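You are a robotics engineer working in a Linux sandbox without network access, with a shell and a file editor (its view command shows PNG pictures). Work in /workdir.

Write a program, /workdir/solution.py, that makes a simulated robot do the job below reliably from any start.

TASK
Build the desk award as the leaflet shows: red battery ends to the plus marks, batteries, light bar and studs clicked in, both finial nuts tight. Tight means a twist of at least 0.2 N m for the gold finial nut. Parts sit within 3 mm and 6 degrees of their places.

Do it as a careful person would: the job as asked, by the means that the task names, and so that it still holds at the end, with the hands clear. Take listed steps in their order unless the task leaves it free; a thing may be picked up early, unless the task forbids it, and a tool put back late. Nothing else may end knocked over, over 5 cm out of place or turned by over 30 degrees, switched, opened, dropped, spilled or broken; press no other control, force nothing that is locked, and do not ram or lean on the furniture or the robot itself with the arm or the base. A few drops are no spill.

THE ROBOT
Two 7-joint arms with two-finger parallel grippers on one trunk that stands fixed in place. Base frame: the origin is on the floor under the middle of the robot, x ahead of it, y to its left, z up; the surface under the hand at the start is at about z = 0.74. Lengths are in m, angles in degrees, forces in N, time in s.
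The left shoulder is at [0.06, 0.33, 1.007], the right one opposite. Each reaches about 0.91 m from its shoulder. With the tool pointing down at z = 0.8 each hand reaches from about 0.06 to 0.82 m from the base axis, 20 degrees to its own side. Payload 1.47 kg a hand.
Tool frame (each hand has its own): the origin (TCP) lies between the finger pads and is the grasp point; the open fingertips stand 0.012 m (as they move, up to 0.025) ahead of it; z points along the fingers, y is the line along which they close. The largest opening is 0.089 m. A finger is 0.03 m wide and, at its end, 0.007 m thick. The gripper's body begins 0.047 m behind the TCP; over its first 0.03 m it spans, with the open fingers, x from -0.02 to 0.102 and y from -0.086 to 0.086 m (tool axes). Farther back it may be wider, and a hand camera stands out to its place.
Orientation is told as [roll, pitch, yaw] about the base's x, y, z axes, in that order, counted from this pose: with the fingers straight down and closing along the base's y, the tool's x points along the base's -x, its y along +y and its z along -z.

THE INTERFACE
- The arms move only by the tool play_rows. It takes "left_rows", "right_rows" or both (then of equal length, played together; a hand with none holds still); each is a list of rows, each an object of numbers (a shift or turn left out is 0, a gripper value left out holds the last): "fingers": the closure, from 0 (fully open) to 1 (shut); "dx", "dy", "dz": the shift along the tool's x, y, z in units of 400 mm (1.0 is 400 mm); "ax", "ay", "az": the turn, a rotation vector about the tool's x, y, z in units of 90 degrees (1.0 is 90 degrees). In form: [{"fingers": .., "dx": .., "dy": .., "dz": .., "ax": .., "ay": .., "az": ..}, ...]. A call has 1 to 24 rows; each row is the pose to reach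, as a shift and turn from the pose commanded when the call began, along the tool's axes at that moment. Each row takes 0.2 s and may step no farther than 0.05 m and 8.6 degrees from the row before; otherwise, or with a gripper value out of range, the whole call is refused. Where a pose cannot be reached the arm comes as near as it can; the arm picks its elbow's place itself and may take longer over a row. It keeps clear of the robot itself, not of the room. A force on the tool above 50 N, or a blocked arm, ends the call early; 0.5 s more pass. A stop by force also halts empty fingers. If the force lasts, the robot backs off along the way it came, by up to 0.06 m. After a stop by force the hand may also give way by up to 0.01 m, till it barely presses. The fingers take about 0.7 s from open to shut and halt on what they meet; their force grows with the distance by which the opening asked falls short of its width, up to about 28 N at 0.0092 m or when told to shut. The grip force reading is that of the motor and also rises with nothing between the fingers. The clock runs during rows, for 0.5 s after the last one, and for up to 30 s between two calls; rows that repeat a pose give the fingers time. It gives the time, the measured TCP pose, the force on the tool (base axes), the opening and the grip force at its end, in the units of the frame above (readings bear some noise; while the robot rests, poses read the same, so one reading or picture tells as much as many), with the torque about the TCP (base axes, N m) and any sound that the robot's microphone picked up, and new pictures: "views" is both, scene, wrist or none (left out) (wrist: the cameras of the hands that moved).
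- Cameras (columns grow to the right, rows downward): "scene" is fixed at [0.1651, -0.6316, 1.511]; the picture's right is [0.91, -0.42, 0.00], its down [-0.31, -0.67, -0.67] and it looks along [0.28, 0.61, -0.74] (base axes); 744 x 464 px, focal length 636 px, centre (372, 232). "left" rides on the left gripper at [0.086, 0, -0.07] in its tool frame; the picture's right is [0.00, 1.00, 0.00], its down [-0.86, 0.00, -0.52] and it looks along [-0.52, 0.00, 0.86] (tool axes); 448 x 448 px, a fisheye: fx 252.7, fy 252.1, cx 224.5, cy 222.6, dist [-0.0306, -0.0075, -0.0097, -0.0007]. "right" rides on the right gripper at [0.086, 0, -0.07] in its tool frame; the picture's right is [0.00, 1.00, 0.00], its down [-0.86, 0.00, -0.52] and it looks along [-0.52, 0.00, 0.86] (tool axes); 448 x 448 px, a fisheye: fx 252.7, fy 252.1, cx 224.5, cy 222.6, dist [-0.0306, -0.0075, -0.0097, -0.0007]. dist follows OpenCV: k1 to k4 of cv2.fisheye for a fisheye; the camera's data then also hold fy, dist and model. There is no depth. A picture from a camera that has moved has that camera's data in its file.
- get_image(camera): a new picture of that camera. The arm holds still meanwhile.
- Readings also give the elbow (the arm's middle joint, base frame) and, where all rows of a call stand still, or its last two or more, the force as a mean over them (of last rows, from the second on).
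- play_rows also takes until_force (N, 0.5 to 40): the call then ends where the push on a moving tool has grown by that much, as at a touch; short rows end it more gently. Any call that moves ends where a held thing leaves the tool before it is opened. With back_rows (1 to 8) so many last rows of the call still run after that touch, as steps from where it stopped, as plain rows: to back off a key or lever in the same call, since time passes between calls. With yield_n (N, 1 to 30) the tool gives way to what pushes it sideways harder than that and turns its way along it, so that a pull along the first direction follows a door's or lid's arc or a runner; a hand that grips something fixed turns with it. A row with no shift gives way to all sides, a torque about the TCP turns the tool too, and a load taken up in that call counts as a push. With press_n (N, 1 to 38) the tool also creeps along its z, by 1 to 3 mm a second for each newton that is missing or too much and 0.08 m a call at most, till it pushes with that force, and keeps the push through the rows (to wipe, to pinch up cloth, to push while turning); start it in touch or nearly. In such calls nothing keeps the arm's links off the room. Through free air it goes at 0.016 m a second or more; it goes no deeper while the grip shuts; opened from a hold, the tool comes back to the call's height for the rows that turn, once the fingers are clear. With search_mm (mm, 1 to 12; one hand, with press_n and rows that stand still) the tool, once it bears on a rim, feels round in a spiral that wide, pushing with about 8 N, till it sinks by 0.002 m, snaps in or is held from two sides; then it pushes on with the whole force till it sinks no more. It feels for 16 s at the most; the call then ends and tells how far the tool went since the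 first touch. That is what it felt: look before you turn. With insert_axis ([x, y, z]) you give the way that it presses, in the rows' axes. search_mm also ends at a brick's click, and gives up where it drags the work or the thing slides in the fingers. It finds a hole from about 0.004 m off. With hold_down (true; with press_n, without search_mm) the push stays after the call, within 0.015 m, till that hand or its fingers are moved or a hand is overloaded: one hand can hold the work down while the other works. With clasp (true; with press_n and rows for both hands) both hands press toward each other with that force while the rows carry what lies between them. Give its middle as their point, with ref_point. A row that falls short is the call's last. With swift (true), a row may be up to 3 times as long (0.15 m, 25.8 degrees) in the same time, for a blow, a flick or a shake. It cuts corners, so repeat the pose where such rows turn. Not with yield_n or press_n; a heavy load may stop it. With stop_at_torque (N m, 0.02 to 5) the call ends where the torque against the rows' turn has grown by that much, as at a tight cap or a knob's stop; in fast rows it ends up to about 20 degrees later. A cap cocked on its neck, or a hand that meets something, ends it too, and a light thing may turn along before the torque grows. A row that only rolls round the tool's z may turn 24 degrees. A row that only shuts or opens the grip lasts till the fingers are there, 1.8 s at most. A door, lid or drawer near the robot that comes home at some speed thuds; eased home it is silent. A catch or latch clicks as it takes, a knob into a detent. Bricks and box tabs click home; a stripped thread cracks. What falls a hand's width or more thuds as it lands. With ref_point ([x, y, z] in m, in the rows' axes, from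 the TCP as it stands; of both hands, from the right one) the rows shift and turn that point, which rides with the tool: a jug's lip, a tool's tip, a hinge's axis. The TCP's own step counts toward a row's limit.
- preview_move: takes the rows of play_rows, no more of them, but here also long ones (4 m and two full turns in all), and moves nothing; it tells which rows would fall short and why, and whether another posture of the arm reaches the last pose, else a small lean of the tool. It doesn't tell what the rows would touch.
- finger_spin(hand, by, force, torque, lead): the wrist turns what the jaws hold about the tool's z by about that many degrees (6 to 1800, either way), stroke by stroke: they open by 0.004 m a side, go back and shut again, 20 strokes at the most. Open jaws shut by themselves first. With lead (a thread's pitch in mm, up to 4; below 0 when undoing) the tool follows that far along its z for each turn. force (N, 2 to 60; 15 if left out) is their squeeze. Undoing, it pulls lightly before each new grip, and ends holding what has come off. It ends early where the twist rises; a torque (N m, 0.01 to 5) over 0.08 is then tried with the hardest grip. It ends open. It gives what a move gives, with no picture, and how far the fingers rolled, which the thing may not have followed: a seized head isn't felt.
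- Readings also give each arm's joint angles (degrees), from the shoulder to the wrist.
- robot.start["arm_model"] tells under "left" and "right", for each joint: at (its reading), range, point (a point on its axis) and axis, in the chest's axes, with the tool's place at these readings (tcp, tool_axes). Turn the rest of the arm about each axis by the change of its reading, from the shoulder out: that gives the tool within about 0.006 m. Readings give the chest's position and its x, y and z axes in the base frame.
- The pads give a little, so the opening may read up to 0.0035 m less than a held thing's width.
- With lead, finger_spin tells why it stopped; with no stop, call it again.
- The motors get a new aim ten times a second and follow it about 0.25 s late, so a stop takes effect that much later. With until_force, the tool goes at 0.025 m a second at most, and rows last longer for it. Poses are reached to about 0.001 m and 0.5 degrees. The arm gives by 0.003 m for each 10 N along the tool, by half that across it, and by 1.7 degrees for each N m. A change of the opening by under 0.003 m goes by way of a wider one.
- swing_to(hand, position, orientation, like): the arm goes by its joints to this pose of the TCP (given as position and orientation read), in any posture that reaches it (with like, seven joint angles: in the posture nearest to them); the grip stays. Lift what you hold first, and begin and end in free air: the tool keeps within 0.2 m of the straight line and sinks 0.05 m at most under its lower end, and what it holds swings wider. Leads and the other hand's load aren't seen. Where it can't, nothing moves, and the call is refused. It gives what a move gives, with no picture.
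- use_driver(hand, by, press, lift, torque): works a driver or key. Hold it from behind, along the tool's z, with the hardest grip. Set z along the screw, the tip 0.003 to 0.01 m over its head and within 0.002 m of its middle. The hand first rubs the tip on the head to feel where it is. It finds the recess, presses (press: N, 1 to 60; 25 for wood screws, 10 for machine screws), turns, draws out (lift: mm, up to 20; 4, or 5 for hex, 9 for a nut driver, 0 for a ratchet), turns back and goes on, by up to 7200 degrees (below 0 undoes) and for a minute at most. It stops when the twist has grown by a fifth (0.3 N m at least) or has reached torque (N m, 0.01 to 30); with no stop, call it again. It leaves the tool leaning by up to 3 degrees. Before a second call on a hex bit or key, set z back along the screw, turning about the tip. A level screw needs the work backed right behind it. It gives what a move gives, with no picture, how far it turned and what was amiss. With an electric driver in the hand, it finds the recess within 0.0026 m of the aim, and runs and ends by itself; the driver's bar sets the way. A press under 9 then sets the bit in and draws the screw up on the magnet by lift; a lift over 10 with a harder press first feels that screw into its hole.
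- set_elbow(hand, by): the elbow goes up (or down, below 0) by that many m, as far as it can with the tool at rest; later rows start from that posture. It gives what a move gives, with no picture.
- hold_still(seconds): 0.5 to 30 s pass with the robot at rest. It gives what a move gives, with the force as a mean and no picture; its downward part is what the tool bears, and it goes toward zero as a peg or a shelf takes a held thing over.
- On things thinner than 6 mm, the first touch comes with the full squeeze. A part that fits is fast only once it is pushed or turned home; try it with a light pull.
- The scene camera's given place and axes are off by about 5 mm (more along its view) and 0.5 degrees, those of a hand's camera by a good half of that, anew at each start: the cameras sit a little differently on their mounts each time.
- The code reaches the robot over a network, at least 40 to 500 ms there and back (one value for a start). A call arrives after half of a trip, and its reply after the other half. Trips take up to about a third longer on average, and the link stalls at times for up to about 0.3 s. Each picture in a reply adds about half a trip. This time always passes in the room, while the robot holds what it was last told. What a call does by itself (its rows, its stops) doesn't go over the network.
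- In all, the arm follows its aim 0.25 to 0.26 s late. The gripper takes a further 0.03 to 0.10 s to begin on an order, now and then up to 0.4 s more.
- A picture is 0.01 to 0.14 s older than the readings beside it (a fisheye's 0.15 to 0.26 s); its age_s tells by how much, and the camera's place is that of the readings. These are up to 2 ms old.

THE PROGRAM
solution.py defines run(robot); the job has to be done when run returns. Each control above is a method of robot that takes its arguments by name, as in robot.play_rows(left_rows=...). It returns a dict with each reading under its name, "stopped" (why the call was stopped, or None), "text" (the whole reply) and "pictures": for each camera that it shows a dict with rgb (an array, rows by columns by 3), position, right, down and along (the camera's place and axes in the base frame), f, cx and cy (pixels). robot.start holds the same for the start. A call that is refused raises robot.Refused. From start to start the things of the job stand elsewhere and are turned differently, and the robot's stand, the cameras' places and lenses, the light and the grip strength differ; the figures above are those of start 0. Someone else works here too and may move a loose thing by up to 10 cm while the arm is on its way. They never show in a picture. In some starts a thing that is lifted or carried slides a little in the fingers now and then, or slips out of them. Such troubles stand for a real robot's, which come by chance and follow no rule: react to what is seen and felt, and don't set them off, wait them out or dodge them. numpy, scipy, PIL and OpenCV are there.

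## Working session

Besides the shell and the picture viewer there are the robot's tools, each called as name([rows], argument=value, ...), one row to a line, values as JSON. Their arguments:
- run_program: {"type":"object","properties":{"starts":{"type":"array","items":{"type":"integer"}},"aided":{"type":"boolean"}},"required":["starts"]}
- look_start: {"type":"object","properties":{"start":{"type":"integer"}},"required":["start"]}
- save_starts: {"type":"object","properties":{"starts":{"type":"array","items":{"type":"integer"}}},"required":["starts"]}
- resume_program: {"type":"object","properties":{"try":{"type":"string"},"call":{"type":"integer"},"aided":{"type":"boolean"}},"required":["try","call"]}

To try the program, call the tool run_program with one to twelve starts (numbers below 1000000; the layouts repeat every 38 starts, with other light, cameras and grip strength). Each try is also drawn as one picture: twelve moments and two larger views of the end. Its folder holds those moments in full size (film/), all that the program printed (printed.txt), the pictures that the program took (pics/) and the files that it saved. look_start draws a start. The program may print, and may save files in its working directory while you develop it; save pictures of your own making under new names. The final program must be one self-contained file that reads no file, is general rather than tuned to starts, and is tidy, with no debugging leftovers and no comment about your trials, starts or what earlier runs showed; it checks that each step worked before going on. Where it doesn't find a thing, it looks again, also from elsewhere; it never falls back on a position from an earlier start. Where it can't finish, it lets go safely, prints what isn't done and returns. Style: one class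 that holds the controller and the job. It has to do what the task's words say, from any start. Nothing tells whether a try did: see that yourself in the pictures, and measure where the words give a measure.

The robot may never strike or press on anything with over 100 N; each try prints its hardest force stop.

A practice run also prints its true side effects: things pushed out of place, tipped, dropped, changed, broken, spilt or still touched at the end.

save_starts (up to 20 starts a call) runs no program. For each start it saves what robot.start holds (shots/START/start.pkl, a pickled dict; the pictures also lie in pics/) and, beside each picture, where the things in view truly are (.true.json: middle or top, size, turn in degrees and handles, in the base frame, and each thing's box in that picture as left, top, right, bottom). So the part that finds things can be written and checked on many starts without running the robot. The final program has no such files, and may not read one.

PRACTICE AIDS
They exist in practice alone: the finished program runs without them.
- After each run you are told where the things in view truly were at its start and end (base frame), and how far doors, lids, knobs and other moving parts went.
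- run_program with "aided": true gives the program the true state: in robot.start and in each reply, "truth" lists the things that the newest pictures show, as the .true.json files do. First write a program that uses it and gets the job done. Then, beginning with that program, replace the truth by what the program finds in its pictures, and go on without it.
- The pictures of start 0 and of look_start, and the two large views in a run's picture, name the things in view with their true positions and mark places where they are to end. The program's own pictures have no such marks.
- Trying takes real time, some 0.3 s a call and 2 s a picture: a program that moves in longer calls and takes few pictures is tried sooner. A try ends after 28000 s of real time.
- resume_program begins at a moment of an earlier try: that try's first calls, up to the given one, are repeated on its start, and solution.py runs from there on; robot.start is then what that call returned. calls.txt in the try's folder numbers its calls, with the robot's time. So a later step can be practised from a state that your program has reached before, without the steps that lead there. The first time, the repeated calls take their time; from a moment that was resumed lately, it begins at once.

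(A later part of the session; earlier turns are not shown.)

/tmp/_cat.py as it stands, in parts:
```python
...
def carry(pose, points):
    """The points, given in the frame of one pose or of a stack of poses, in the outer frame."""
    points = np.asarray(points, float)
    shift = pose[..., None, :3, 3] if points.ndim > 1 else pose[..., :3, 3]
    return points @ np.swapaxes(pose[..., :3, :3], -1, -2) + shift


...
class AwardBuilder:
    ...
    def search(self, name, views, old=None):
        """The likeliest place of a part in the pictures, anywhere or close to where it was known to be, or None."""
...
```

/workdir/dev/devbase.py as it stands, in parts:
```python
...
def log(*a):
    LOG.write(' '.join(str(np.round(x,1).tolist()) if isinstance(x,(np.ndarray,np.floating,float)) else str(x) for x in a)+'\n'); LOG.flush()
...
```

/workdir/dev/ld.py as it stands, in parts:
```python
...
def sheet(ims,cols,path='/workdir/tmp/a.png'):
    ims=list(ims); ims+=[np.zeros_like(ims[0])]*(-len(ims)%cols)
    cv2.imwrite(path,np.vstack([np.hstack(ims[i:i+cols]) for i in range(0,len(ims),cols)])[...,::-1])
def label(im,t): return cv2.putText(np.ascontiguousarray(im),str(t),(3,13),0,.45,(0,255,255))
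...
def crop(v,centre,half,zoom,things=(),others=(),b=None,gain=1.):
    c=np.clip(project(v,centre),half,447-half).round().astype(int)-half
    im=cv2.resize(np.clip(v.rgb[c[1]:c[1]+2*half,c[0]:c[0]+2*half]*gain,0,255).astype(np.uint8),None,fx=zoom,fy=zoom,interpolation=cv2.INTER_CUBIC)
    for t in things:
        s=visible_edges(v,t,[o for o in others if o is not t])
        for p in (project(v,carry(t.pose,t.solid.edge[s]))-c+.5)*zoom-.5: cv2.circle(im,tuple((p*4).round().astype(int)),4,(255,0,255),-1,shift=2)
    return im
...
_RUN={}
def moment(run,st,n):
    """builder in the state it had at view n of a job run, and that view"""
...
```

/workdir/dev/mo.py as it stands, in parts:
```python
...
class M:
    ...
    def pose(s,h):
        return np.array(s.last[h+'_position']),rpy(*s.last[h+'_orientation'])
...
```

```bash
cd /workdir; cat src/g_hold.py src/h_fit.py src/i_job.py src/z_run.py; cat dev/mk.sh dev/ld.py dev/rep.sh
```

```text
    # ------------------------------------------------------------ taking and setting down

    def study(self, step):
        """A plan for the step whose part has just been measured from close by."""
        for _ in range(5):
            self.seek(step[0])
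            parts = [part for part in self.loose if part.name == step[0]]
            parts = [part for part in parts if self.sits(step, part, 12, 6)] or parts
            plan = self.intent = self.plan(step, parts)
            if not plan:
                for part in parts:
                    self.review(self.views_over(part.pose[:3, 3]), part)
                continue
            self.use(plan.hand)
            views = self.close_views(plan.hand, plan.poses[0] @ plan.grip, plan.openings[0])
            if self.review(views, plan.part) and not (self.spots and self.missing()):
                relief = self.relief(plan.part)
                stops = [self.source(plan.part, relief), SimpleNamespace(**{**vars(plan.stops[1]), 'relief': relief})]
                plan = self.choose(plan.hand, plan.part, stops, plan.cost + 5)
                if plan:
                    plan.views, self.intent = views, plan
                    return plan
        raise RuntimeError('no way is seen to take the %s' % step[0])

    def pick(self, plan):
        hand, part, tool = plan.hand, plan.part, plan.poses[0] @ plan.grip
        self.travel(hand, tool @ frame(-25 * Z), plan.openings[0])
        reply = self.play(hand, [tool @ frame(-8 * Z), tool @ frame(-4 * Z), tool], stride=5, until_force=5)
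        if reply['stopped'] and carry(inverse(self.tool(hand)), tool[:3, 3])[2] > 3.5:
            raise RuntimeError('the fingers meet something on their way to the %s' % part.name)
        if not reply['stopped']:
            self.settle(hand, tool, 0.6)
        view = self.look(hand)
        part.pose = plan.poses[0]
        if self.shown(part, view) < 0:
            raise RuntimeError('the %s is not between the fingers' % part.name)
        self.fit_edges(part, plan.views + [view], (0.7, 0.7, 0.5, 0.5, 0.5, 1), (3, 2, 1.5))
        self.play(hand, [self.tool(hand)] * 4, opening=0)
        if not -4 < self.opening(hand) - plan.width < 2.5:
            raise RuntimeError('the fingers have not closed on the %s' % part.name)
        planned, seen = inverse(plan.grip), inverse(self.tool(hand)) @ part.pose
        part.grip = self.slid(planned, *(seen - planned)[[0, 2], 3], turn_of(seen @ plan.grip)[1])
        part.width, self.held[hand] = plan.width, part
        self.forget(part)

    def shown(self, part, view):
        """How well a picture's colours agree with a part, from -1 to 1."""
        clues = self.clues([view], part.solid, part)
        backed, told, _ = backing(part.solid, part.pose[None], clues, 400)[:, 0, 0]
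        return backed / (told + 30)

    @staticmethod
    def slid(grip, x, z, turn):
        """A part's pose in the hand after it has slid along the pads and turned on them."""
        return frame(grip[:3, 3] + (x, 0, z), turn * Y) @ moved(grip, -grip[:3, 3])

    def gauge(self, hand, view):
        """Measures in a picture how the held part now sits between the fingers."""
        load, axes = self.held[hand], view.tool[:3, :3]
        if self.opening(hand) < load.width - 4.5:
            raise RuntimeError('the %s has slipped out' % load.name)
        load.pose = known = view.tool @ load.grip
        clues = self.clues([view], load.solid, load)

        def merit(poses, points):
            backed, _, filled = backing(load.solid, poses, clues, 2 * points)[:, 0]
            slides = (poses - known)[:, :3, 3] @ axes
            return backed / np.sqrt(filled + 50) * (1 - np.sum((slides / (40, 1, 70)) ** 2, 1))

        def jolt(poses, spread):
            grips, noise = inverse(view.tool) @ poses, self.random.normal(0, spread, (len(poses), 3))
            return view.tool @ np.array([self.slid(grip, *slide) for grip, slide in zip(grips, noise * (1, 1.5, 1.5))])

        likeliest = self.climb(jolt(np.tile(known, (300, 1, 1)), 3), merit, jolt, (1.2, 0.6))[0]
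        firm, slipped = (SimpleNamespace(solid=load.solid, pose=pose) for pose in (known, likeliest))
        self.fit_edges(firm, [view], (0.4, 1, 0.4, 0.3, 0.7, 0.5), (3, 2, 1.5), axes)
        self.fit_edges(slipped, [view], (2, 1, 4, 0.3, 4, 0.5), (4, 3, 2, 1.5), axes, prior=known)
        seen = inverse(view.tool) @ (slipped if slipped.fit > firm.fit + 0.1 else firm).pose
        load.grip = self.slid(load.grip, *(seen - load.grip)[[0, 2], 3], turn_of(seen @ inverse(load.grip))[1])

    def hover(self, hand, pose, height):
        """Brings the held part over a pose and measures its seat in the hand there."""
        self.gauge(hand, self.look(hand, moved(pose, height * Z) @ inverse(self.held[hand].grip)))

    def height_over(self, hand, pose):
        return (self.tool(hand) @ self.held[hand].grip - pose)[2, 3]

    def sink(self, hand, pose, edges=(0,), force=5):
        """Lowers the held part till it touches or is past a pose, slowly near the heights where it may meet an edge."""
        here, poses = self.tool(hand), []
        start = height = self.height_over(hand, pose)
        while height > -4:
            height -= 2 if min(abs(height - 2 - edge) for edge in edges) < 5 else 5
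            poses.append(moved(here, (height - start) * Z))
        if poses:
            self.play(hand, poses, until_force=force)

    def let_go(self, hand, opening):
        """Opens the hand and returns the part, posed where it was held."""
        part, self.held[hand] = self.held[hand], None
        part.pose = self.tool(hand) @ part.grip
        self.loose.append(part)
        self.play(hand, [self.tool(hand)] * 4, opening)
        return part

    def back_off(self, hand, distance=45, **options):
        """Draws the empty hand back along its fingers."""
        return self.play(hand, [self.tool(hand) @ frame(-distance * Z)] * 3, stride=12, **options)

    def set_down(self, hand, pose, opening):
        self.hover(hand, pose, 25)
        self.settle(hand, moved(pose, 7 * Z) @ inverse(self.held[hand].grip), 0.6)
        self.sink(hand, pose, force=3)
        self.let_go(hand, opening)
        self.back_off(hand)

    # ------------------------------------------------------------ fitting

    def press(self, hand, force, turn=0, **options):
        """Pushes straight down with this force, turning clockwise meanwhile if asked."""
        here = self.tool(hand)
        turned = frame(here[:3, 3], -turn * Z) @ moved(here, -here[:3, 3])
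        down = [float(part) for part in -here[2, :3]]
        return self.play(hand, [here] * 5 + [turned] * 2, press_n=force, insert_axis=down, **options)

    def has_clicked(self):
        return self.heard.rfind('snap') > self.heard.rfind('pop')

    def place_of(self, step, part):
        """Of the poses that a part may have in its place, the nearest to its own."""
        places = [self.goal(step) @ twin for twin in self.kit[part.name].alike]
        return min(places, key=lambda place: length(turn_of(inverse(place) @ part.pose)))

    def sits(self, step, part, height, aside=3):
        """Whether a part is in its place, or straight over it by no more than this height."""
        turn = turn_of(inverse(self.place_of(step, part)) @ part.pose) * (1 - self.kit[part.name].spins)
        shift = (part.pose - self.goal(step))[:3, 3]
        return length(shift[:2]) < aside and shift[2] < height and np.abs(turn).max() < 10

    def insert(self, step, plan):
        """Lowers the held part into its place, feeling for the way in where it meets an edge."""
        hand, seat, kind, entry = plan.hand, plan.poses[1], self.kit[step[0]], self.entry(step)
        for _ in range(2):
            self.hover(hand, seat, entry + 14)
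            self.settle(hand, moved(seat, (entry + 4) * Z) @ inverse(plan.part.grip))
            for searches in range(4):
                guided = searches and 'sank' in (self.press(hand, 10, search_mm=2 + searches)['stopped'] or '')
                self.sink(hand, seat, (0, entry))
                if kind.clicks and kind.slack < 4 and not self.has_clicked():
                    self.press(hand, kind.clicks)
                if self.has_clicked() or self.height_over(hand, seat) <= kind.slack:
                    return
                if guided and not kind.clicks and self.height_over(hand, seat) <= kind.slack + 7:
                    self.gauge(hand, self.look(hand))
                    if self.height_over(hand, seat) <= kind.slack or searches > 1:
                        return
            self.play(hand, [moved(self.tool(hand), (entry + 14 - self.height_over(hand, seat)) * Z)], stride=8)
        raise RuntimeError('the %s does not go in' % step[0])

    def push_home(self, hand, part):
        """Presses on a part with shut fingertips till it clicks."""
        top = part.pose[:3, 3] + (carry(part.pose, part.solid.corners)[:, 2].max() - part.pose[2, 3] + tip_reach(0)) * Z
        stop = self.stop([], self.relief(part), loose=False)
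        tools = [tool_pose(top, heading) for heading in range(0, 360, 10)]
        tool = min(tools, key=lambda tool: self.strain(hand, tool) + self.crowding(stop, tool, 0)[0])
        self.travel(hand, moved(tool, 12 * Z), 0)
        self.settle(hand, moved(tool, 6 * Z), 0.6)
        self.play(hand, [moved(tool, -8 * Z)], stride=2.5, until_force=5)
        for force in (14, 22, 30):
            if not self.has_clicked():
                self.press(hand, force)
        self.back_off(hand, 25)
        return self.look(hand, moved(tool, 30 * Z), 40)

    def screw(self, hand, seat):
        """Runs the held nut down its rod and tightens it."""
        self.press(hand, 4, turn=50)
        turned = 0
        while turned < 3600:
            reply = self.call('finger_spin', hand=hand, by=600, force=15, torque=TIGHT, lead=THREAD_PITCH)
            turned += abs(reply.get('fingers rolled', 600))
            if 'rose to the torque' in (reply['stopped'] or ''):
                return
            if 'nothing' in (reply['stopped'] or ''):
                break
            here = self.tool(hand)
            self.settle(hand, tool_pose((*seat[:2, 3], here[2, 3]), heading_and_lean(here)[0]))
        raise RuntimeError('the nut does not tighten')

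    def fit(self, step, plan):
        """Puts the part in its place unless it is there, makes it fast, and checks it."""
        hand, part, kind, views = plan.hand, plan.part, self.kit[step[0]], plan.views
        there = self.sits(step, part, kind.slack + 1.5)
        if not there or step[0] == 'nut':
            self.pick(plan)
            if not there:
                self.insert(step, plan)
            if step[0] == 'nut':
                self.screw(hand, plan.poses[1])
            self.let_go(hand, max(plan.openings[1], self.opening(hand)))
            views = [self.look(hand), self.view_of(hand, self.back_off(hand, 40, views='wrist'))]
        if kind.clicks and not self.has_clicked():
            self.check(step, part, views, 7)
            views = [self.push_home(hand, part)]
            if not self.has_clicked():
                raise RuntimeError('the %s does not click in' % step[0])
        self.check(step, part, views, 3)
        self.forget(part)
        part.step = step
        self.placed.append(part)

    def check(self, step, part, views, height):
        """Measures a part that has been let go and makes sure that it sits in its place, or no higher than this over it."""
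        part.pose = self.place_of(step, part)
        self.fit_edges(part, views, (1.5, 1.5, 1.5, 2, 2, 2), (5, 4, 3, 2, 1.5))
        if self.shown(part, views[-1]) < 0 or not self.sits(step, part, height):
            raise RuntimeError('the %s does not sit in its place' % step[0])

    # ------------------------------------------------------------ the job

    def survey(self):
        """Finds the base, learns from it how the cameras sit on the hands, and finds the parts."""
        views = [view for hand in HANDS for view in self.survey_views(hand)]
        self.cast = {hand: mat_tint([view for view in views if view.hand == hand]) for hand in HANDS}
        if self.find_base(views) < 0.3:
            self.base.pose = None
            raise RuntimeError('the base is not to be seen')
        views += [view for hand in HANDS[::-1] for view in self.base_views(hand)]
        self.fit_edges(self.base, views, (10, 10, 0.1, 0.01, 0.01, 1), (4, 3, 2, 2, 1.5, 1.5), mounts=True)
        self.gather(views)

    def seek(self, name):
        """Looks for lost parts where they were last known, and all over the bench if none of this kind is left."""
        while self.spots and self.missing():
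            self.review(self.views_over(self.spots.pop()))
        self.spots = []
        for hand in HANDS[::SIDE['left' if name in ('cover', 'rail', 'name panel', 'blue panel') else 'right']]:
            if not any(part.name == name for part in self.loose):
                self.review(self.survey_views(hand))
        for x, y in ((-170, 0), (0, 0), (-130, 300), (-130, -300), (120, 330), (60, -450)):
            if not any(part.name == name for part in self.loose):
                self.review(self.views_over(carry(self.base.pose, (x, y, -30))))

    def recover(self, plan):
        """After a setback: puts back what is still in hand, notes what is lost, and gets the hand clear."""
        hand, load = plan.hand, self.held[plan.hand]
        similar = np.einsum('gij,ij->g', self.grips[plan.part.name].poses[:, :3, :3], plan.grip[:3, :3]) > 2.8
        self.blame[hand, plan.part.name] = self.blame.get((hand, plan.part.name), 0) + 0.5 + similar
        if load:
            self.play(hand, [self.tool(hand)] * 4, opening=0)
            if self.opening(hand) > load.width - 4.5:
                return self.set_down(hand, plan.poses[0], plan.openings[0])
            self.held[hand] = None
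            self.spots.append(self.tool(hand)[:3, 3])
        self.play(hand, [self.tool(hand)] * 4, max(plan.openings[1], self.opening(hand)))
        self.back_off(hand)
        self.unwind(hand)

    def carry_out(self, step):
        """Does one step of the leaflet, trying again after setbacks."""
        self.blame, self.intent, self.heard, trouble = {}, None, '', None
        for _ in range(12):
            try:
                if self.intent:
                    self.recover(self.intent)
                    self.intent = None
                plan = self.study(step)
                if not plan.stops[1].loose or self.sits(step, plan.part, 3):
                    return self.fit(step, plan)
                self.pick(plan)
                self.set_down(plan.hand, plan.poses[1], plan.openings[1])
                self.intent = None
            except (RuntimeError, self.robot.Refused) as setback:
                trouble = setback
                self.note(step, setback)
        raise RuntimeError(trouble or 'the %s cannot be brought to its place' % step[0])

    def note(self, step, setback):
        print('Setback with the %s: %s' % (step[0], str(setback).split(';')[0]))

    def build(self):
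        try:
            self.survey()
            for step in STEPS:
                self.carry_out(step)
            print('The award is built.')
        except (RuntimeError, self.robot.Refused) as trouble:
            print('Stopped: %s. Not done: %s.' % (trouble, ', '.join(step[0] for step in STEPS[len(self.placed):])))
        for hand in HANDS:
            try:
                self.park(hand)
            except (RuntimeError, self.robot.Refused) as trouble:
                print('The %s hand is not back at rest: %s' % (hand, trouble))


def run(robot):
    AwardBuilder(robot).build()
#!/bin/bash
# mk.sh [epilogue]  -> solution.py
cd /workdir
if [ -z "$1" ]; then cat src/[a-z]_*.py > solution.py
else (echo "import os; os.environ['OMP_NUM_THREADS']=os.environ['OPENBLAS_NUM_THREADS']='1'"; cat src/[a-y]_*.py dev/devbase.py dev/epi_$1.py) > solution.py; fi
python -m py_compile solution.py && wc -l solution.py
import os; os.environ['OMP_NUM_THREADS']=os.environ['OPENBLAS_NUM_THREADS']='1'
import pickle,glob,time,sys
_src=''.join(open(f).read() for f in sorted(glob.glob('/workdir/src/[a-y]_*.py')))
open('/tmp/_cat.py','w').write(_src)
exec(compile(_src,'/tmp/_cat.py','exec')); exec(open('/workdir/dev/truth.py').read())
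cv2.setNumThreads(1)
ALLT=pickle.load(open('/workdir/tmp/allt.pkl','rb'))
def rundir(st,run='*'): return sorted(d for d in glob.glob(f'/workdir/runs/{run}_start{st}') if os.path.exists(d+'/views.pkl'))[-1]
def load(st,run='01[0-2]',want=None):
    if run=='01[0-2]' and st in (38,39,41): run='009'
    f=open(rundir(st,run)+'/views.pkl','rb'); out=[]
    while True:
        try: d=pickle.load(f)
        except Exception: break
        if want and not want(d): continue
        d['rgb']=cv2.imdecode(d['rgb'],1); d['centre']=d['centre']-(0.5 if int(rundir(st,run).split('/')[-1][:3])<=12 else 0); out.append(SimpleNamespace(**d))
    return out
def sheet(ims,cols,path='/workdir/tmp/a.png'):
    ims=list(ims); ims+=[np.zeros_like(ims[0])]*(-len(ims)%cols)
    cv2.imwrite(path,np.vstack([np.hstack(ims[i:i+cols]) for i in range(0,len(ims),cols)])[...,::-1])
def label(im,t): return cv2.putText(np.ascontiguousarray(im),str(t),(3,13),0,.45,(0,255,255))
def prep(b,views):
    for v in views: v.smooth=cv2.GaussianBlur(v.rgb.astype(np.float32),(0,0),0.6); v.odds=None; v.masks={}
    for h in HANDS:
        U=[v for v in views if v.hand==h and v.tag=='survey'][:4]
        if U: b.cast[h]=mat_tint(U)
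    b.aim(views); return views
_B=None
def builder():
    global _B
    if _B is None: _B=AwardBuilder(SimpleNamespace(start={}))
    _B.loose,_B.placed=[],[]; _B.mount={h:np.zeros(6) for h in HANDS}; return _B
def crop(v,centre,half,zoom,things=(),others=(),b=None,gain=1.):
    c=np.clip(project(v,centre),half,447-half).round().astype(int)-half
    im=cv2.resize(np.clip(v.rgb[c[1]:c[1]+2*half,c[0]:c[0]+2*half]*gain,0,255).astype(np.uint8),None,fx=zoom,fy=zoom,interpolation=cv2.INTER_CUBIC)
    for t in things:
        s=visible_edges(v,t,[o for o in others if o is not t])
        for p in (project(v,carry(t.pose,t.solid.edge[s]))-c+.5)*zoom-.5: cv2.circle(im,tuple((p*4).round().astype(int)),4,(255,0,255),-1,shift=2)
    return im
CAL=pickle.load(open('/workdir/tmp/cal.pkl','rb')) if os.path.exists('/workdir/tmp/cal.pkl') else {}
def world(st,want=None):
    """builder with calibrated mounts and true things (index = allt index, light bar last), and the views"""
    b=builder(); V=load(st,want=want); b.base.pose,b.mount=CAL[st][0].copy(),dict(CAL[st][1]); prep(b,V)
    tr=list(ALLT[st%38]); lb=[t for v in V for t in v.truth or [] if 'light bar' in t['name']]
    for t in tr+lb[:1]:
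        n=tname(t); p=SimpleNamespace(name=n,solid=b.kit[n].solid,pose=tpose(t),t=t); b.loose.append(p)
        if t['tilt']>80: p.pose=p.pose@frame(turn=90*X)
    return b,V
def closeup(V,i,p):
    return [v for v in V if v.tag=='close %d'%i]
PAL=np.array([(0,255,0),(255,0,0),(0,80,255),(255,220,0),(255,0,255),(150,70,20),(0,255,255),(0,0,0),(0,0,0)],float)
def oddsim(o):
    return (np.einsum('cyx,ck->yxk',o.clip(0)/100.,PAL)+50*(o[:7]==0).all(0)[...,None]).clip(0,255).astype(np.uint8)
def pickles(path):
    f=open(path,'rb'); out=[]
    while True:
        try: out.append(pickle.load(f))
        except Exception: return out
_RUN={}
def moment(run,st,n):
    """builder in the state it had at view n of a job run, and that view"""
    d='/workdir/runs/%03d_start%d'%(run,st)
    if d not in _RUN: _RUN.clear(); _RUN[d]=pickles(d+'/views.pkl'),pickles(d+'/world.pkl')
    V,W=_RUN[d]; w=W[n]; b=builder(); last=W[-1]
    b.mount,b.cast,b.base.pose=dict(w['mount'] if w['base'] is not None else last['mount']),last['cast'],last['base'].copy() if w['base'] is None else w['base'].copy()
    mk=lambda n,p,**k:SimpleNamespace(name=n,solid=b.kit[n].solid,pose=p,**k)
    b.loose=[mk(*x) for x in w['loose']]; b.placed=[mk(*x,step=s) for x,s in zip(w['placed'],STEPS)]; b.spots=[]; b.blame={}
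    v=getview(b,n)
    b.held={h:x and mk(x[0],v.tool@x[1],grip=x[1],width=x[2]) for h,x in w['held'].items()}
    return b,v
def getview(b,n):
    d=dict(list(_RUN.values())[0][0][n]); d['rgb']=cv2.imdecode(d['rgb'],1); v=SimpleNamespace(**d)
    v.smooth=cv2.GaussianBlur(v.rgb.astype(np.float32),(0,0),0.6); v.odds=None; v.masks={}; b.aim([v]); return v
def oddsview(b,v):
    w=SimpleNamespace(**v.__dict__); w.rgb=oddsim(colour_odds(v,b.cast[v.hand]).reshape(9,448,448)); return w
#!/bin/bash
# rep.sh run : one-screen report
cd /workdir
for d in $(ls -d runs/$1_start* | sort -t t -k3 -n); do s=${d##*start}; echo "== $s (L$((s%38))) $(tail -1 $d/log.txt | cut -c1-80) | $(grep -v Setback $d/printed.txt | tail -1 | cut -c1-110)"
awk '/^STEP/{st=$2" "$3} /SETBACK|pop|thud|crack|MISSING|reach.*\(row|relay/{n++; if(n<='${2:-6}') print "   ["st"]" substr($0,1,130)} END{if(n>'${2:-6}') print "   ... "n" in all"}' $d/log.txt; done
```

```bash
cd /workdir; cat dev/epi_job.py dev/devbase.py dev/truth.py | cut -c1-220; cat dev/t_find.py dev/t_close.py dev/par.sh | cut -c1-220; dev/rep.sh 015 4
```

```text
def R(x,n=1): return str(np.round(np.array(x,float),n).tolist()).replace(' ','')
class Job(Dev):
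    def true(s,name,pos):
        c=[t for t in s.truth or [] if tname(t)==name]
        if c:
            t=min(c,key=lambda t:length(1000*np.array(t['centre'])-pos)); return 1000*np.array(t['centre']),t
        return None,None
    def err(s,p,pose=None,axes=np.eye(3)):
        pose=p.pose if pose is None else pose
        c,t=s.true(p.name,pose[:3,3])
        return '' if t is None else 'err%s ty%d,%d'%(R((pose[:3,3]-c)@axes),t['yaw'],t['tilt'])
    def view_of(s,hand,reply):
        s.truth=reply.get('truth'); v=super().view_of(hand,reply)
        pickle.dump(dict(n=v.number,mount=s.mount,cast=s.cast,base=s.base.pose,loose=[(p.name,p.pose) for p in s.loose],placed=[(p.name,p.pose) for p in s.placed],held={h:p and (p.name,p.grip,p.width) for h,p in s.held.i
        return v
    def T(s): return 't%d c%d v%d'%(s.state['t'],s.n,s.nv)
    def survey_views(s,h): s.tag='survey'; return super().survey_views(h)
    def base_views(s,h): s.tag='base'; return super().base_views(h)
    def views_over(s,spot): s.tag='over'; log('  over',R(spot,0),s.missing(),s.T()); return super().views_over(spot)
    def close_views(s,*a): s.tag='close'; return super().close_views(*a)
    def gather(s,views):
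        n=len(s.loose); super().gather(views)
        for p in s.loose[n:]: log('  found',p.name,R(p.pose[:3,3],0),'y%d t%d s%.2f f%.2f'%(bearing(p.pose[:3,0]),slant(p.pose[:3,2]),p.share,p.fit))
        if s.missing(): log('  MISSING',s.missing())
    def search(s,name,views,old=None):
        f=super().search(name,views,old)
        if old: log('  re',name,*(('d'+R((f.pose-old.pose)[:3,3]),'y%d t%d s%.2f f%.2f l%.2f'%(bearing(f.pose[:3,0]),slant(f.pose[:3,2]),f.share,f.fit,f.least),s.err(f)) if f else ('LOST',R(old.pose[:3,3],0))),'v%d'%s.nv
        return f
    def carry_out(s,step): log('STEP',step[0],step[1][1],s.T(),'cpu%d'%time.process_time()); return super().carry_out(step)
    def pick(s,p):
        s.tag='pick'
        log('  plan',p.hand,'relay' if p.stops[1].loose else 'fit','%.1f'%p.cost,R(p.poses[0][:3,3],0),'>',R(p.poses[1][:3,3],0),'lean',R([slant(-(q@p.grip)[:3,2]) for q in p.poses],0),'head',R([heading_and_lean(q@p.grip
        super().pick(p); log('  held w%.1f'%s.opening(p.hand),R((p.part.grip-inverse(p.grip))[:3,3]),s.T())
    def gauge(s,h,v):
        l=s.held[h]; g=l.grip; super().gauge(h,v); A=v.tool[:3,:3]
        log('  gauge',R([*(l.grip-g)[[0,2],3],turn_of(l.grip@inverse(g))[1]]),s.err(l,v.tool@g,A),'v%d'%v.number)
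    def hover(s,*a): s.tag='hover'; super().hover(*a); s.tag='in'
    def sink(s,h,pose,*a,**k):
        super().sink(h,pose,*a,**k); s.seat_=pose
        log('  sink',R((s.tool(h)@s.held[h].grip-pose)[:3,3]),'F',R(s.state[h+'_wrist_force'],0),'c%d'%s.n)
    def press(s,h,f,**k):
        r=super().press(h,f,**k)
        log('  press',f,k or '',R((s.tool(h)@s.held[h].grip-s.seat_)[:3,3]) if s.held[h] else R(s.tool(h)[:3,3]),'F',R(s.state[h+'_wrist_force'],0),'c%d'%s.n); return r
    def check(s,step,p,views,hh):
        try: super().check(step,p,views,hh)
        finally:
            c,t=s.true(p.name,p.pose[:3,3]); g=s.place_of(step,p)
            log('  check',R((p.pose-g)[:3,3]),R(turn_of(p.pose@inverse(g)),0),'f%.2f s%.2f'%(p.fit,s.shown(p,views[-1])),'' if t is None else 'TRUE%s y%d t%d'%(R(c-(s.base.pose@frame(step[1]))[:3,3]),t['yaw'],t['tilt']),
    def note(s,step,e): log('  SETBACK',str(e)[:140],s.T())
    def call(s,control,**k):
        r=AwardBuilder.call(s,control,**k); s.n+=1; st=r['stopped'] or ''
        x=[str(r[a]) if a=='heard' else '%s=%s'%(a[:50],str(r[a])[:150]) for a in r if a in('heard','fingers rolled') or control!='set_elbow' and ('out of reach' in a or 'short' in a)]
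        if x or st and 'as was asked' not in st: log('   >>',s.n,st.split(';')[0][-70:],*x,*([R(s.tool(k['hand'])[:3,3]),s.state[k['hand']+'_orientation']] if control=='finger_spin' else []))
        return r
def run(robot):
    import gc
    b=Job(robot); b.wf=open('world.pkl','wb')
    try: b.build()
    except Exception: log(traceback.format_exc()); raise
    log('END',len(b.placed),b.T(),'cpu%d'%time.process_time())

import os, pickle, time, traceback
exec(open('/workdir/dev/truth.py').read())
LOG=open('log.txt','w')
def log(*a):
    LOG.write(' '.join(str(np.round(x,1).tolist()) if isinstance(x,(np.ndarray,np.floating,float)) else str(x) for x in a)+'\n'); LOG.flush()
class Dev(AwardBuilder):
    def __init__(s,robot):
        s.n=0; s.tag=''; s.nv=0; s.vf=open('views.pkl','wb'); s.truth=robot.start.get('truth')
        s.number=int(os.getcwd().split('start')[-1].split('_')[0])
        super().__init__(robot)
    def call(s,control,**k):
        s.n+=1
        r=super().call(control,**k)
        extra={a:v for a,v in r.items() if not a.startswith(('left_','right_','chest','left j','right j','stopped')) and a not in ('text','t','truth','pictures','taken','stops so far','head pan, tilt')}
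        if extra or r['stopped'] and 'as was asked' not in r['stopped']: log('   >>',s.n,control,(r['stopped'] or '')[:110],str(extra)[:260])
        return r
    def view_of(s,hand,reply):
        v=super().view_of(hand,reply); v.number=s.nv; s.nv+=1
        d={k:x for k,x in v.__dict__.items() if k not in('smooth','odds','masks')}; d.update(rgb=cv2.imencode('.png',v.rgb,[cv2.IMWRITE_PNG_COMPRESSION,1])[1],tag=s.tag,call=s.n,truth=reply.get('truth'),joints=s.state[ha
        v.truth=reply.get('truth')
        pickle.dump(d,s.vf); s.vf.flush()
        return v
NAMES={'battery cell':'battery','cover':'cover','stud':'stud','light':'light bar','pillar':'pillar','play':'blue panel','rail':'rail','name':'name panel','beam':'beam','crest':'crest','nut':'nut'}
def tname(t):
    for k,v in NAMES.items():
        if k in t['name']: return v
def tpose(t): return frame(1000*np.array(t['centre']),t['yaw']*Z)
def tbase(tr):
    p=max([t for t in tr if 'pillar' in t['name']],key=lambda t:t['centre'][1])['centre']
    return frame((round((p[0]*1000-80)/25)*25,round((p[1]*1000+190)/10)*10,779))
exec(open('/workdir/dev/ld.py').read())
def judge(n,p,T,tol=2.5):
    c=[t for t in T if t.name==n]
    if not c: return
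    t=min(c,key=lambda t:length(t.pose[:3,3]-p[:3,3])); d=(p-t.pose)[:3,3]; ty=t.t['tilt']; ti=slant(p[:3,2])
    per={'stud':72,'nut':1,'pillar':360,'battery':360,'blue panel':360}.get(n,180); dy=(bearing(p[:3,0])-t.t['yaw']+per/2)%per-per/2
    if n=='battery': ty=ti=0
    if n=='stud' and ty>5: dy=0
    if n in('rail','pillar') and ti>100: ti=180-ti
    if length(d)>tol or abs(dy)>(3 if n!='stud' else 6 if tol<3 else 40) or abs(ti-ty)>7*tol/2.5: return '%s d%s y%.0f t%.0f/%.0f'%(n,d.round().astype(int).tolist(),dy,ti,ty)
if __name__=='__main__':
  for st in eval(sys.argv[1]):
    b,V=world(st,lambda d:d['tag'] in('survey','base')); T=b.loose; b.loose=[]; b.mount={h:np.zeros(6) for h in HANDS}; b.aim(V); t0=time.time()
    q=b.find_base(V[:8]); e=(b.base.pose-CAL[st][0])[:3,3]; b.fit_edges(b.base,V,(10,10,.1,.01,.01,1),(4,3,2,2,1.5,1.5),mounts=True)
    out=['%d'%st]; b.gather(V)
    for p in b.loose:
        j=judge(p.name,p.pose,T,4.5)
        if j: out.append(j+' s%.2f f%.2f'%(p.share,p.fit))
    lo=min(b.loose,key=lambda p:p.share); lf=min(b.loose,key=lambda p:p.fit)
    print(' | '.join(out),'| MISS',b.missing(),'s%.2f %s f%.2f %s %.0fs'%(lo.share,lo.name[:4],lf.fit,lf.name[:4],time.time()-t0),flush=True)
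    pickle.dump([(p.name,p.pose) for p in b.loose],open('/workdir/tmp/found%d.pkl'%st,'wb'))
exec(open('/workdir/dev/t_find.py').read().split("if __name__")[0])
for st in eval(sys.argv[1]):
    b,V=world(st); T=b.loose; b.loose=[SimpleNamespace(name=n,solid=b.kit[n].solid,pose=p) for n,p in pickle.load(open('/workdir/tmp/found%d.pkl'%st,'rb'))]
    out=['%d'%st]; t0=time.time(); R=[]
    for i,t in enumerate(T):
        U=closeup(V,i,t); c=[p for p in b.loose if p.name==t.name and length(p.pose[:3,3]-t.pose[:3,3])<30]
        if len(U)<2 or not c: continue
        old=min(c,key=lambda p:length(p.pose[:3,3]-t.pose[:3,3]))
        f=b.search(t.name,U,old)
        if not f: out.append(t.name+' NONE'); continue
        j=judge(t.name,f.pose,[t],2.4)
        R.append((t.name,t.t['tilt'],(f.pose-t.pose)[:3,3],f.share,f.fit,f.least))
        if j or f.least<.45 or f.fit<.45: out.append('%s s%.2f f%.2f m%.2f'%(j or t.name,f.share,f.fit,f.least))
    print(' | '.join(out),'%.0fs'%(time.time()-t0),flush=True); pickle.dump(R,open('/workdir/tmp/close%d.pkl'%st,'wb'))
#!/bin/bash
# par.sh script a b : runs starts a..b-1 on two processes
timeout 560 python $1 "range($2,$3,2)" $4 > /workdir/tmp/o1.txt 2>&1 &
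timeout 560 python $1 "range($2+1,$3,2)" $4 > /workdir/tmp/o2.txt 2>&1; wait
cat /workdir/tmp/o1.txt /workdir/tmp/o2.txt | cut -c1-420
== 76 (L0) END 7 t1040 c504 v182 cpu94 | Stopped: the light bar is not between the fingers. Not done: light bar, pillar, pillar, blue panel, rail, name
   [battery 57]  SETBACK the fingers meet something on their way to the battery t179 c68 v24
   [battery -57]  plan right relay 1.9 [255.0,-167.0,747.0] > [306.0,14.0,756.0] lean [3.0,15.0] head [6.0,30.0] grip [0.0,-6.0,21.0] [68, 59]
   [battery -57]  MISSING ['battery']
   [battery -57]  SETBACK stopped in row 8 (left hand): the held thing left the tool; the commanded pose is now the measured one t293 c128 v42
   ... 18 in all
== 77 (L1) END 7 t975 c479 v147 cpu63 | Stopped: the light bar is not between the fingers. Not done: light bar, pillar, pillar, blue panel, rail, name
   [battery -57]  plan right relay 4.9 [453.0,-320.0,756.0] > [250.0,70.0,756.0] lean [12.0,0.0] head [-62.0,60.0] grip [-25.0,0.0,23.0] [26, 23]
   [light bar]  SETBACK the light bar is not between the fingers t489 c220 v68
   [light bar]  SETBACK the light bar is not between the fingers t507 c229 v73
   [light bar]  SETBACK no way is seen to take the light bar t557 c260 v83
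   ... 16 in all
== 78 (L2) END 17 t1570 c601 v193 cpu88 | The award is built.
   [cover 0]  SETBACK the fingers have not closed on the cover t264 c121 v37
   [light bar]  SETBACK the light bar does not sit in its place t471 c233 v69
   [light bar]  SETBACK no way is seen to take the light bar t524 c249 v81
   [light bar]  SETBACK no way is seen to take the light bar t584 c279 v93
   ... 7 in all
== 79 (L3) END 6 t946 c392 v242 cpu114 | Stopped: no way is seen to take the stud. Not done: stud, light bar, pillar, pillar, blue panel, rail, name pa
   []  MISSING ['light bar']
   [battery 0]  MISSING ['battery', 'light bar']
   [battery 0]  MISSING ['light bar']
   [battery 0]  MISSING ['light bar']
   ... 21 in all
== 80 (L4) END 7 t677 c284 v94 cpu56 | Stopped: the light bar is not between the fingers. Not done: light bar, pillar, pillar, blue panel, rail, name
   [light bar]  SETBACK the light bar is not between the fingers t390 c166 v61
   [light bar]  SETBACK the light bar is not between the fingers t404 c173 v64
   [light bar]  SETBACK the light bar is not between the fingers t433 c187 v67
   [light bar]  SETBACK the light bar is not between the fingers t457 c196 v70
   ... 12 in all
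== 81 (L5) END 7 t1424 c508 v243 cpu84 | Stopped: no way is seen to take the light bar. Not done: light bar, pillar, pillar, blue panel, rail, name pan
   []  MISSING ['light bar']
   [battery 0]  MISSING ['battery', 'light bar']
   [battery 0]  MISSING ['light bar']
   [battery 0]  MISSING ['light bar']
   ... 16 in all
== 82 (L6) END 17 t1461 c470 v140 cpu61 | The award is built.
   [light bar]  SETBACK the light bar is not between the fingers t506 c197 v61
   [light bar]  SETBACK the light bar is not between the fingers t533 c209 v64
   [light bar]  SETBACK the light bar does not sit in its place t587 c232 v70
   [light bar]  SETBACK no way is seen to take the light bar t654 c255 v82
== 83 (L7) END 7 t1557 c621 v242 cpu84 | Stopped: no way is seen to take the light bar. Not done: light bar, pillar, pillar, blue panel, rail, name pan
   [battery -57]  SETBACK the fingers have not closed on the battery t247 c85 v32
   [light bar]  SETBACK no way is seen to take the light bar t571 c227 v77
   [light bar]  SETBACK no way is seen to take the light bar t662 c264 v92
   [light bar]  SETBACK no way is seen to take the light bar t751 c299 v107
   ... 13 in all
== 84 (L8) END 7 t1114 c560 v209 cpu71 | Stopped: no way is seen to take the light bar. Not done: light bar, pillar, pillar, blue panel, rail, name pan
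   [light bar]  SETBACK the light bar is not between the fingers t405 c192 v61
   [light bar]  SETBACK the light bar is not between the fingers t425 c203 v66
   [light bar]  SETBACK the light bar is not between the fingers t439 c212 v69
   [light bar]  SETBACK the light bar is not between the fingers t453 c220 v72
   ... 38 in all
== 85 (L9) END 7 t1385 c540 v222 cpu84 | Stopped: no way is seen to take the light bar. Not done: light bar, pillar, pillar, blue panel, rail, name pan
   [stud 0]  MISSING ['stud']
   [stud 0]  MISSING ['stud']
   [stud -50]  SETBACK the fingers meet something on their way to the stud t458 c166 v64
   [light bar]  SETBACK the light bar is not between the fingers t509 c188 v73
   ... 18 in all
== 86 (L10) END 7 t1028 c416 v248 cpu93 | Stopped: no way is seen to take the light bar. Not done: light bar, pillar, pillar, blue panel, rail, name pan
   [battery -57]  plan right relay 4.5 [201.0,-326.0,747.0] > [292.0,-322.0,756.0] lean [15.0,15.0] head [13.0,-0.0] grip [0.0,6.0,21.0] [62, 59]
   [cover 0]  SETBACK stopped in row 9 (left hand): the held thing left the tool; the commanded pose is now the measured one t371 c140 v41
   [light bar]  SETBACK no way is seen to take the light bar t612 c248 v83
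   [light bar]  SETBACK no way is seen to take the light bar t649 c263 v98
   ... 14 in all
== 87 (L11) END 7 t1583 c640 v248 cpu97 | Stopped: no way is seen to take the light bar. Not done: light bar, pillar, pillar, blue panel, rail, name pan
   [battery -57]  plan right relay 4.2 [416.0,-261.0,756.0] > [334.0,-98.0,756.0] lean [0.0,0.0] head [-79.0,-0.0] grip [0.0,0.0,21.0] [68, 59]
   [stud 50]  SETBACK the stud does not sit in its place t432 c170 v56
   [light bar]  SETBACK no way is seen to take the light bar t610 c234 v83
   [light bar]  SETBACK no way is seen to take the light bar t693 c267 v98
   ... 14 in all
```

```bash
cd /workdir; cat > dev/t_lb.py <<'E'
exec(open('/workdir/dev/ld.py').read())
import re
def lbviews(run,st):
    L=open('/workdir/runs/%03d_start%d/log.txt'%(run,st)).read()
    m=re.search(r'STEP light bar 0 t\d+ c\d+ v(\d+)',L)
    if not m: return None
    b,v=moment(run,st,int(m.group(1))); V=list(_RUN.values())[0][0]
    return b,[n for n in range(int(m.group(1)),len(V))],V
if __name__=='__main__':
  ims=[]
  for st in (76,77,78,80,81,82,83,84,85,86,87):
    b,N,V=lbviews(15,st)
    pick=[n for n in N if V[n]['tag']=='pick'][:1]; close=[n for n in N if V[n]['tag']=='close'][:2]; over=[n for n in N if V[n]['tag']=='over'][:3]
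    ns=(close+pick) if pick else (close+over)[:3] or over
    for n in (ns+ns)[:3]:
        b,v=moment(15,st,n); p=[q for q in b.loose if q.name=='light bar']
        c=p[0].pose[:3,3] if p else carry(v.tool,(0,0,50))
        ims.append(label(crop(v,c,84,1.5,p[:1] if n==ns[0] else ()),'%d v%d %s'%(st,n,V[n]['tag'])))
  sheet(ims,6)
E
timeout 300 python dev/t_lb.py
```

```text
(no output)
```

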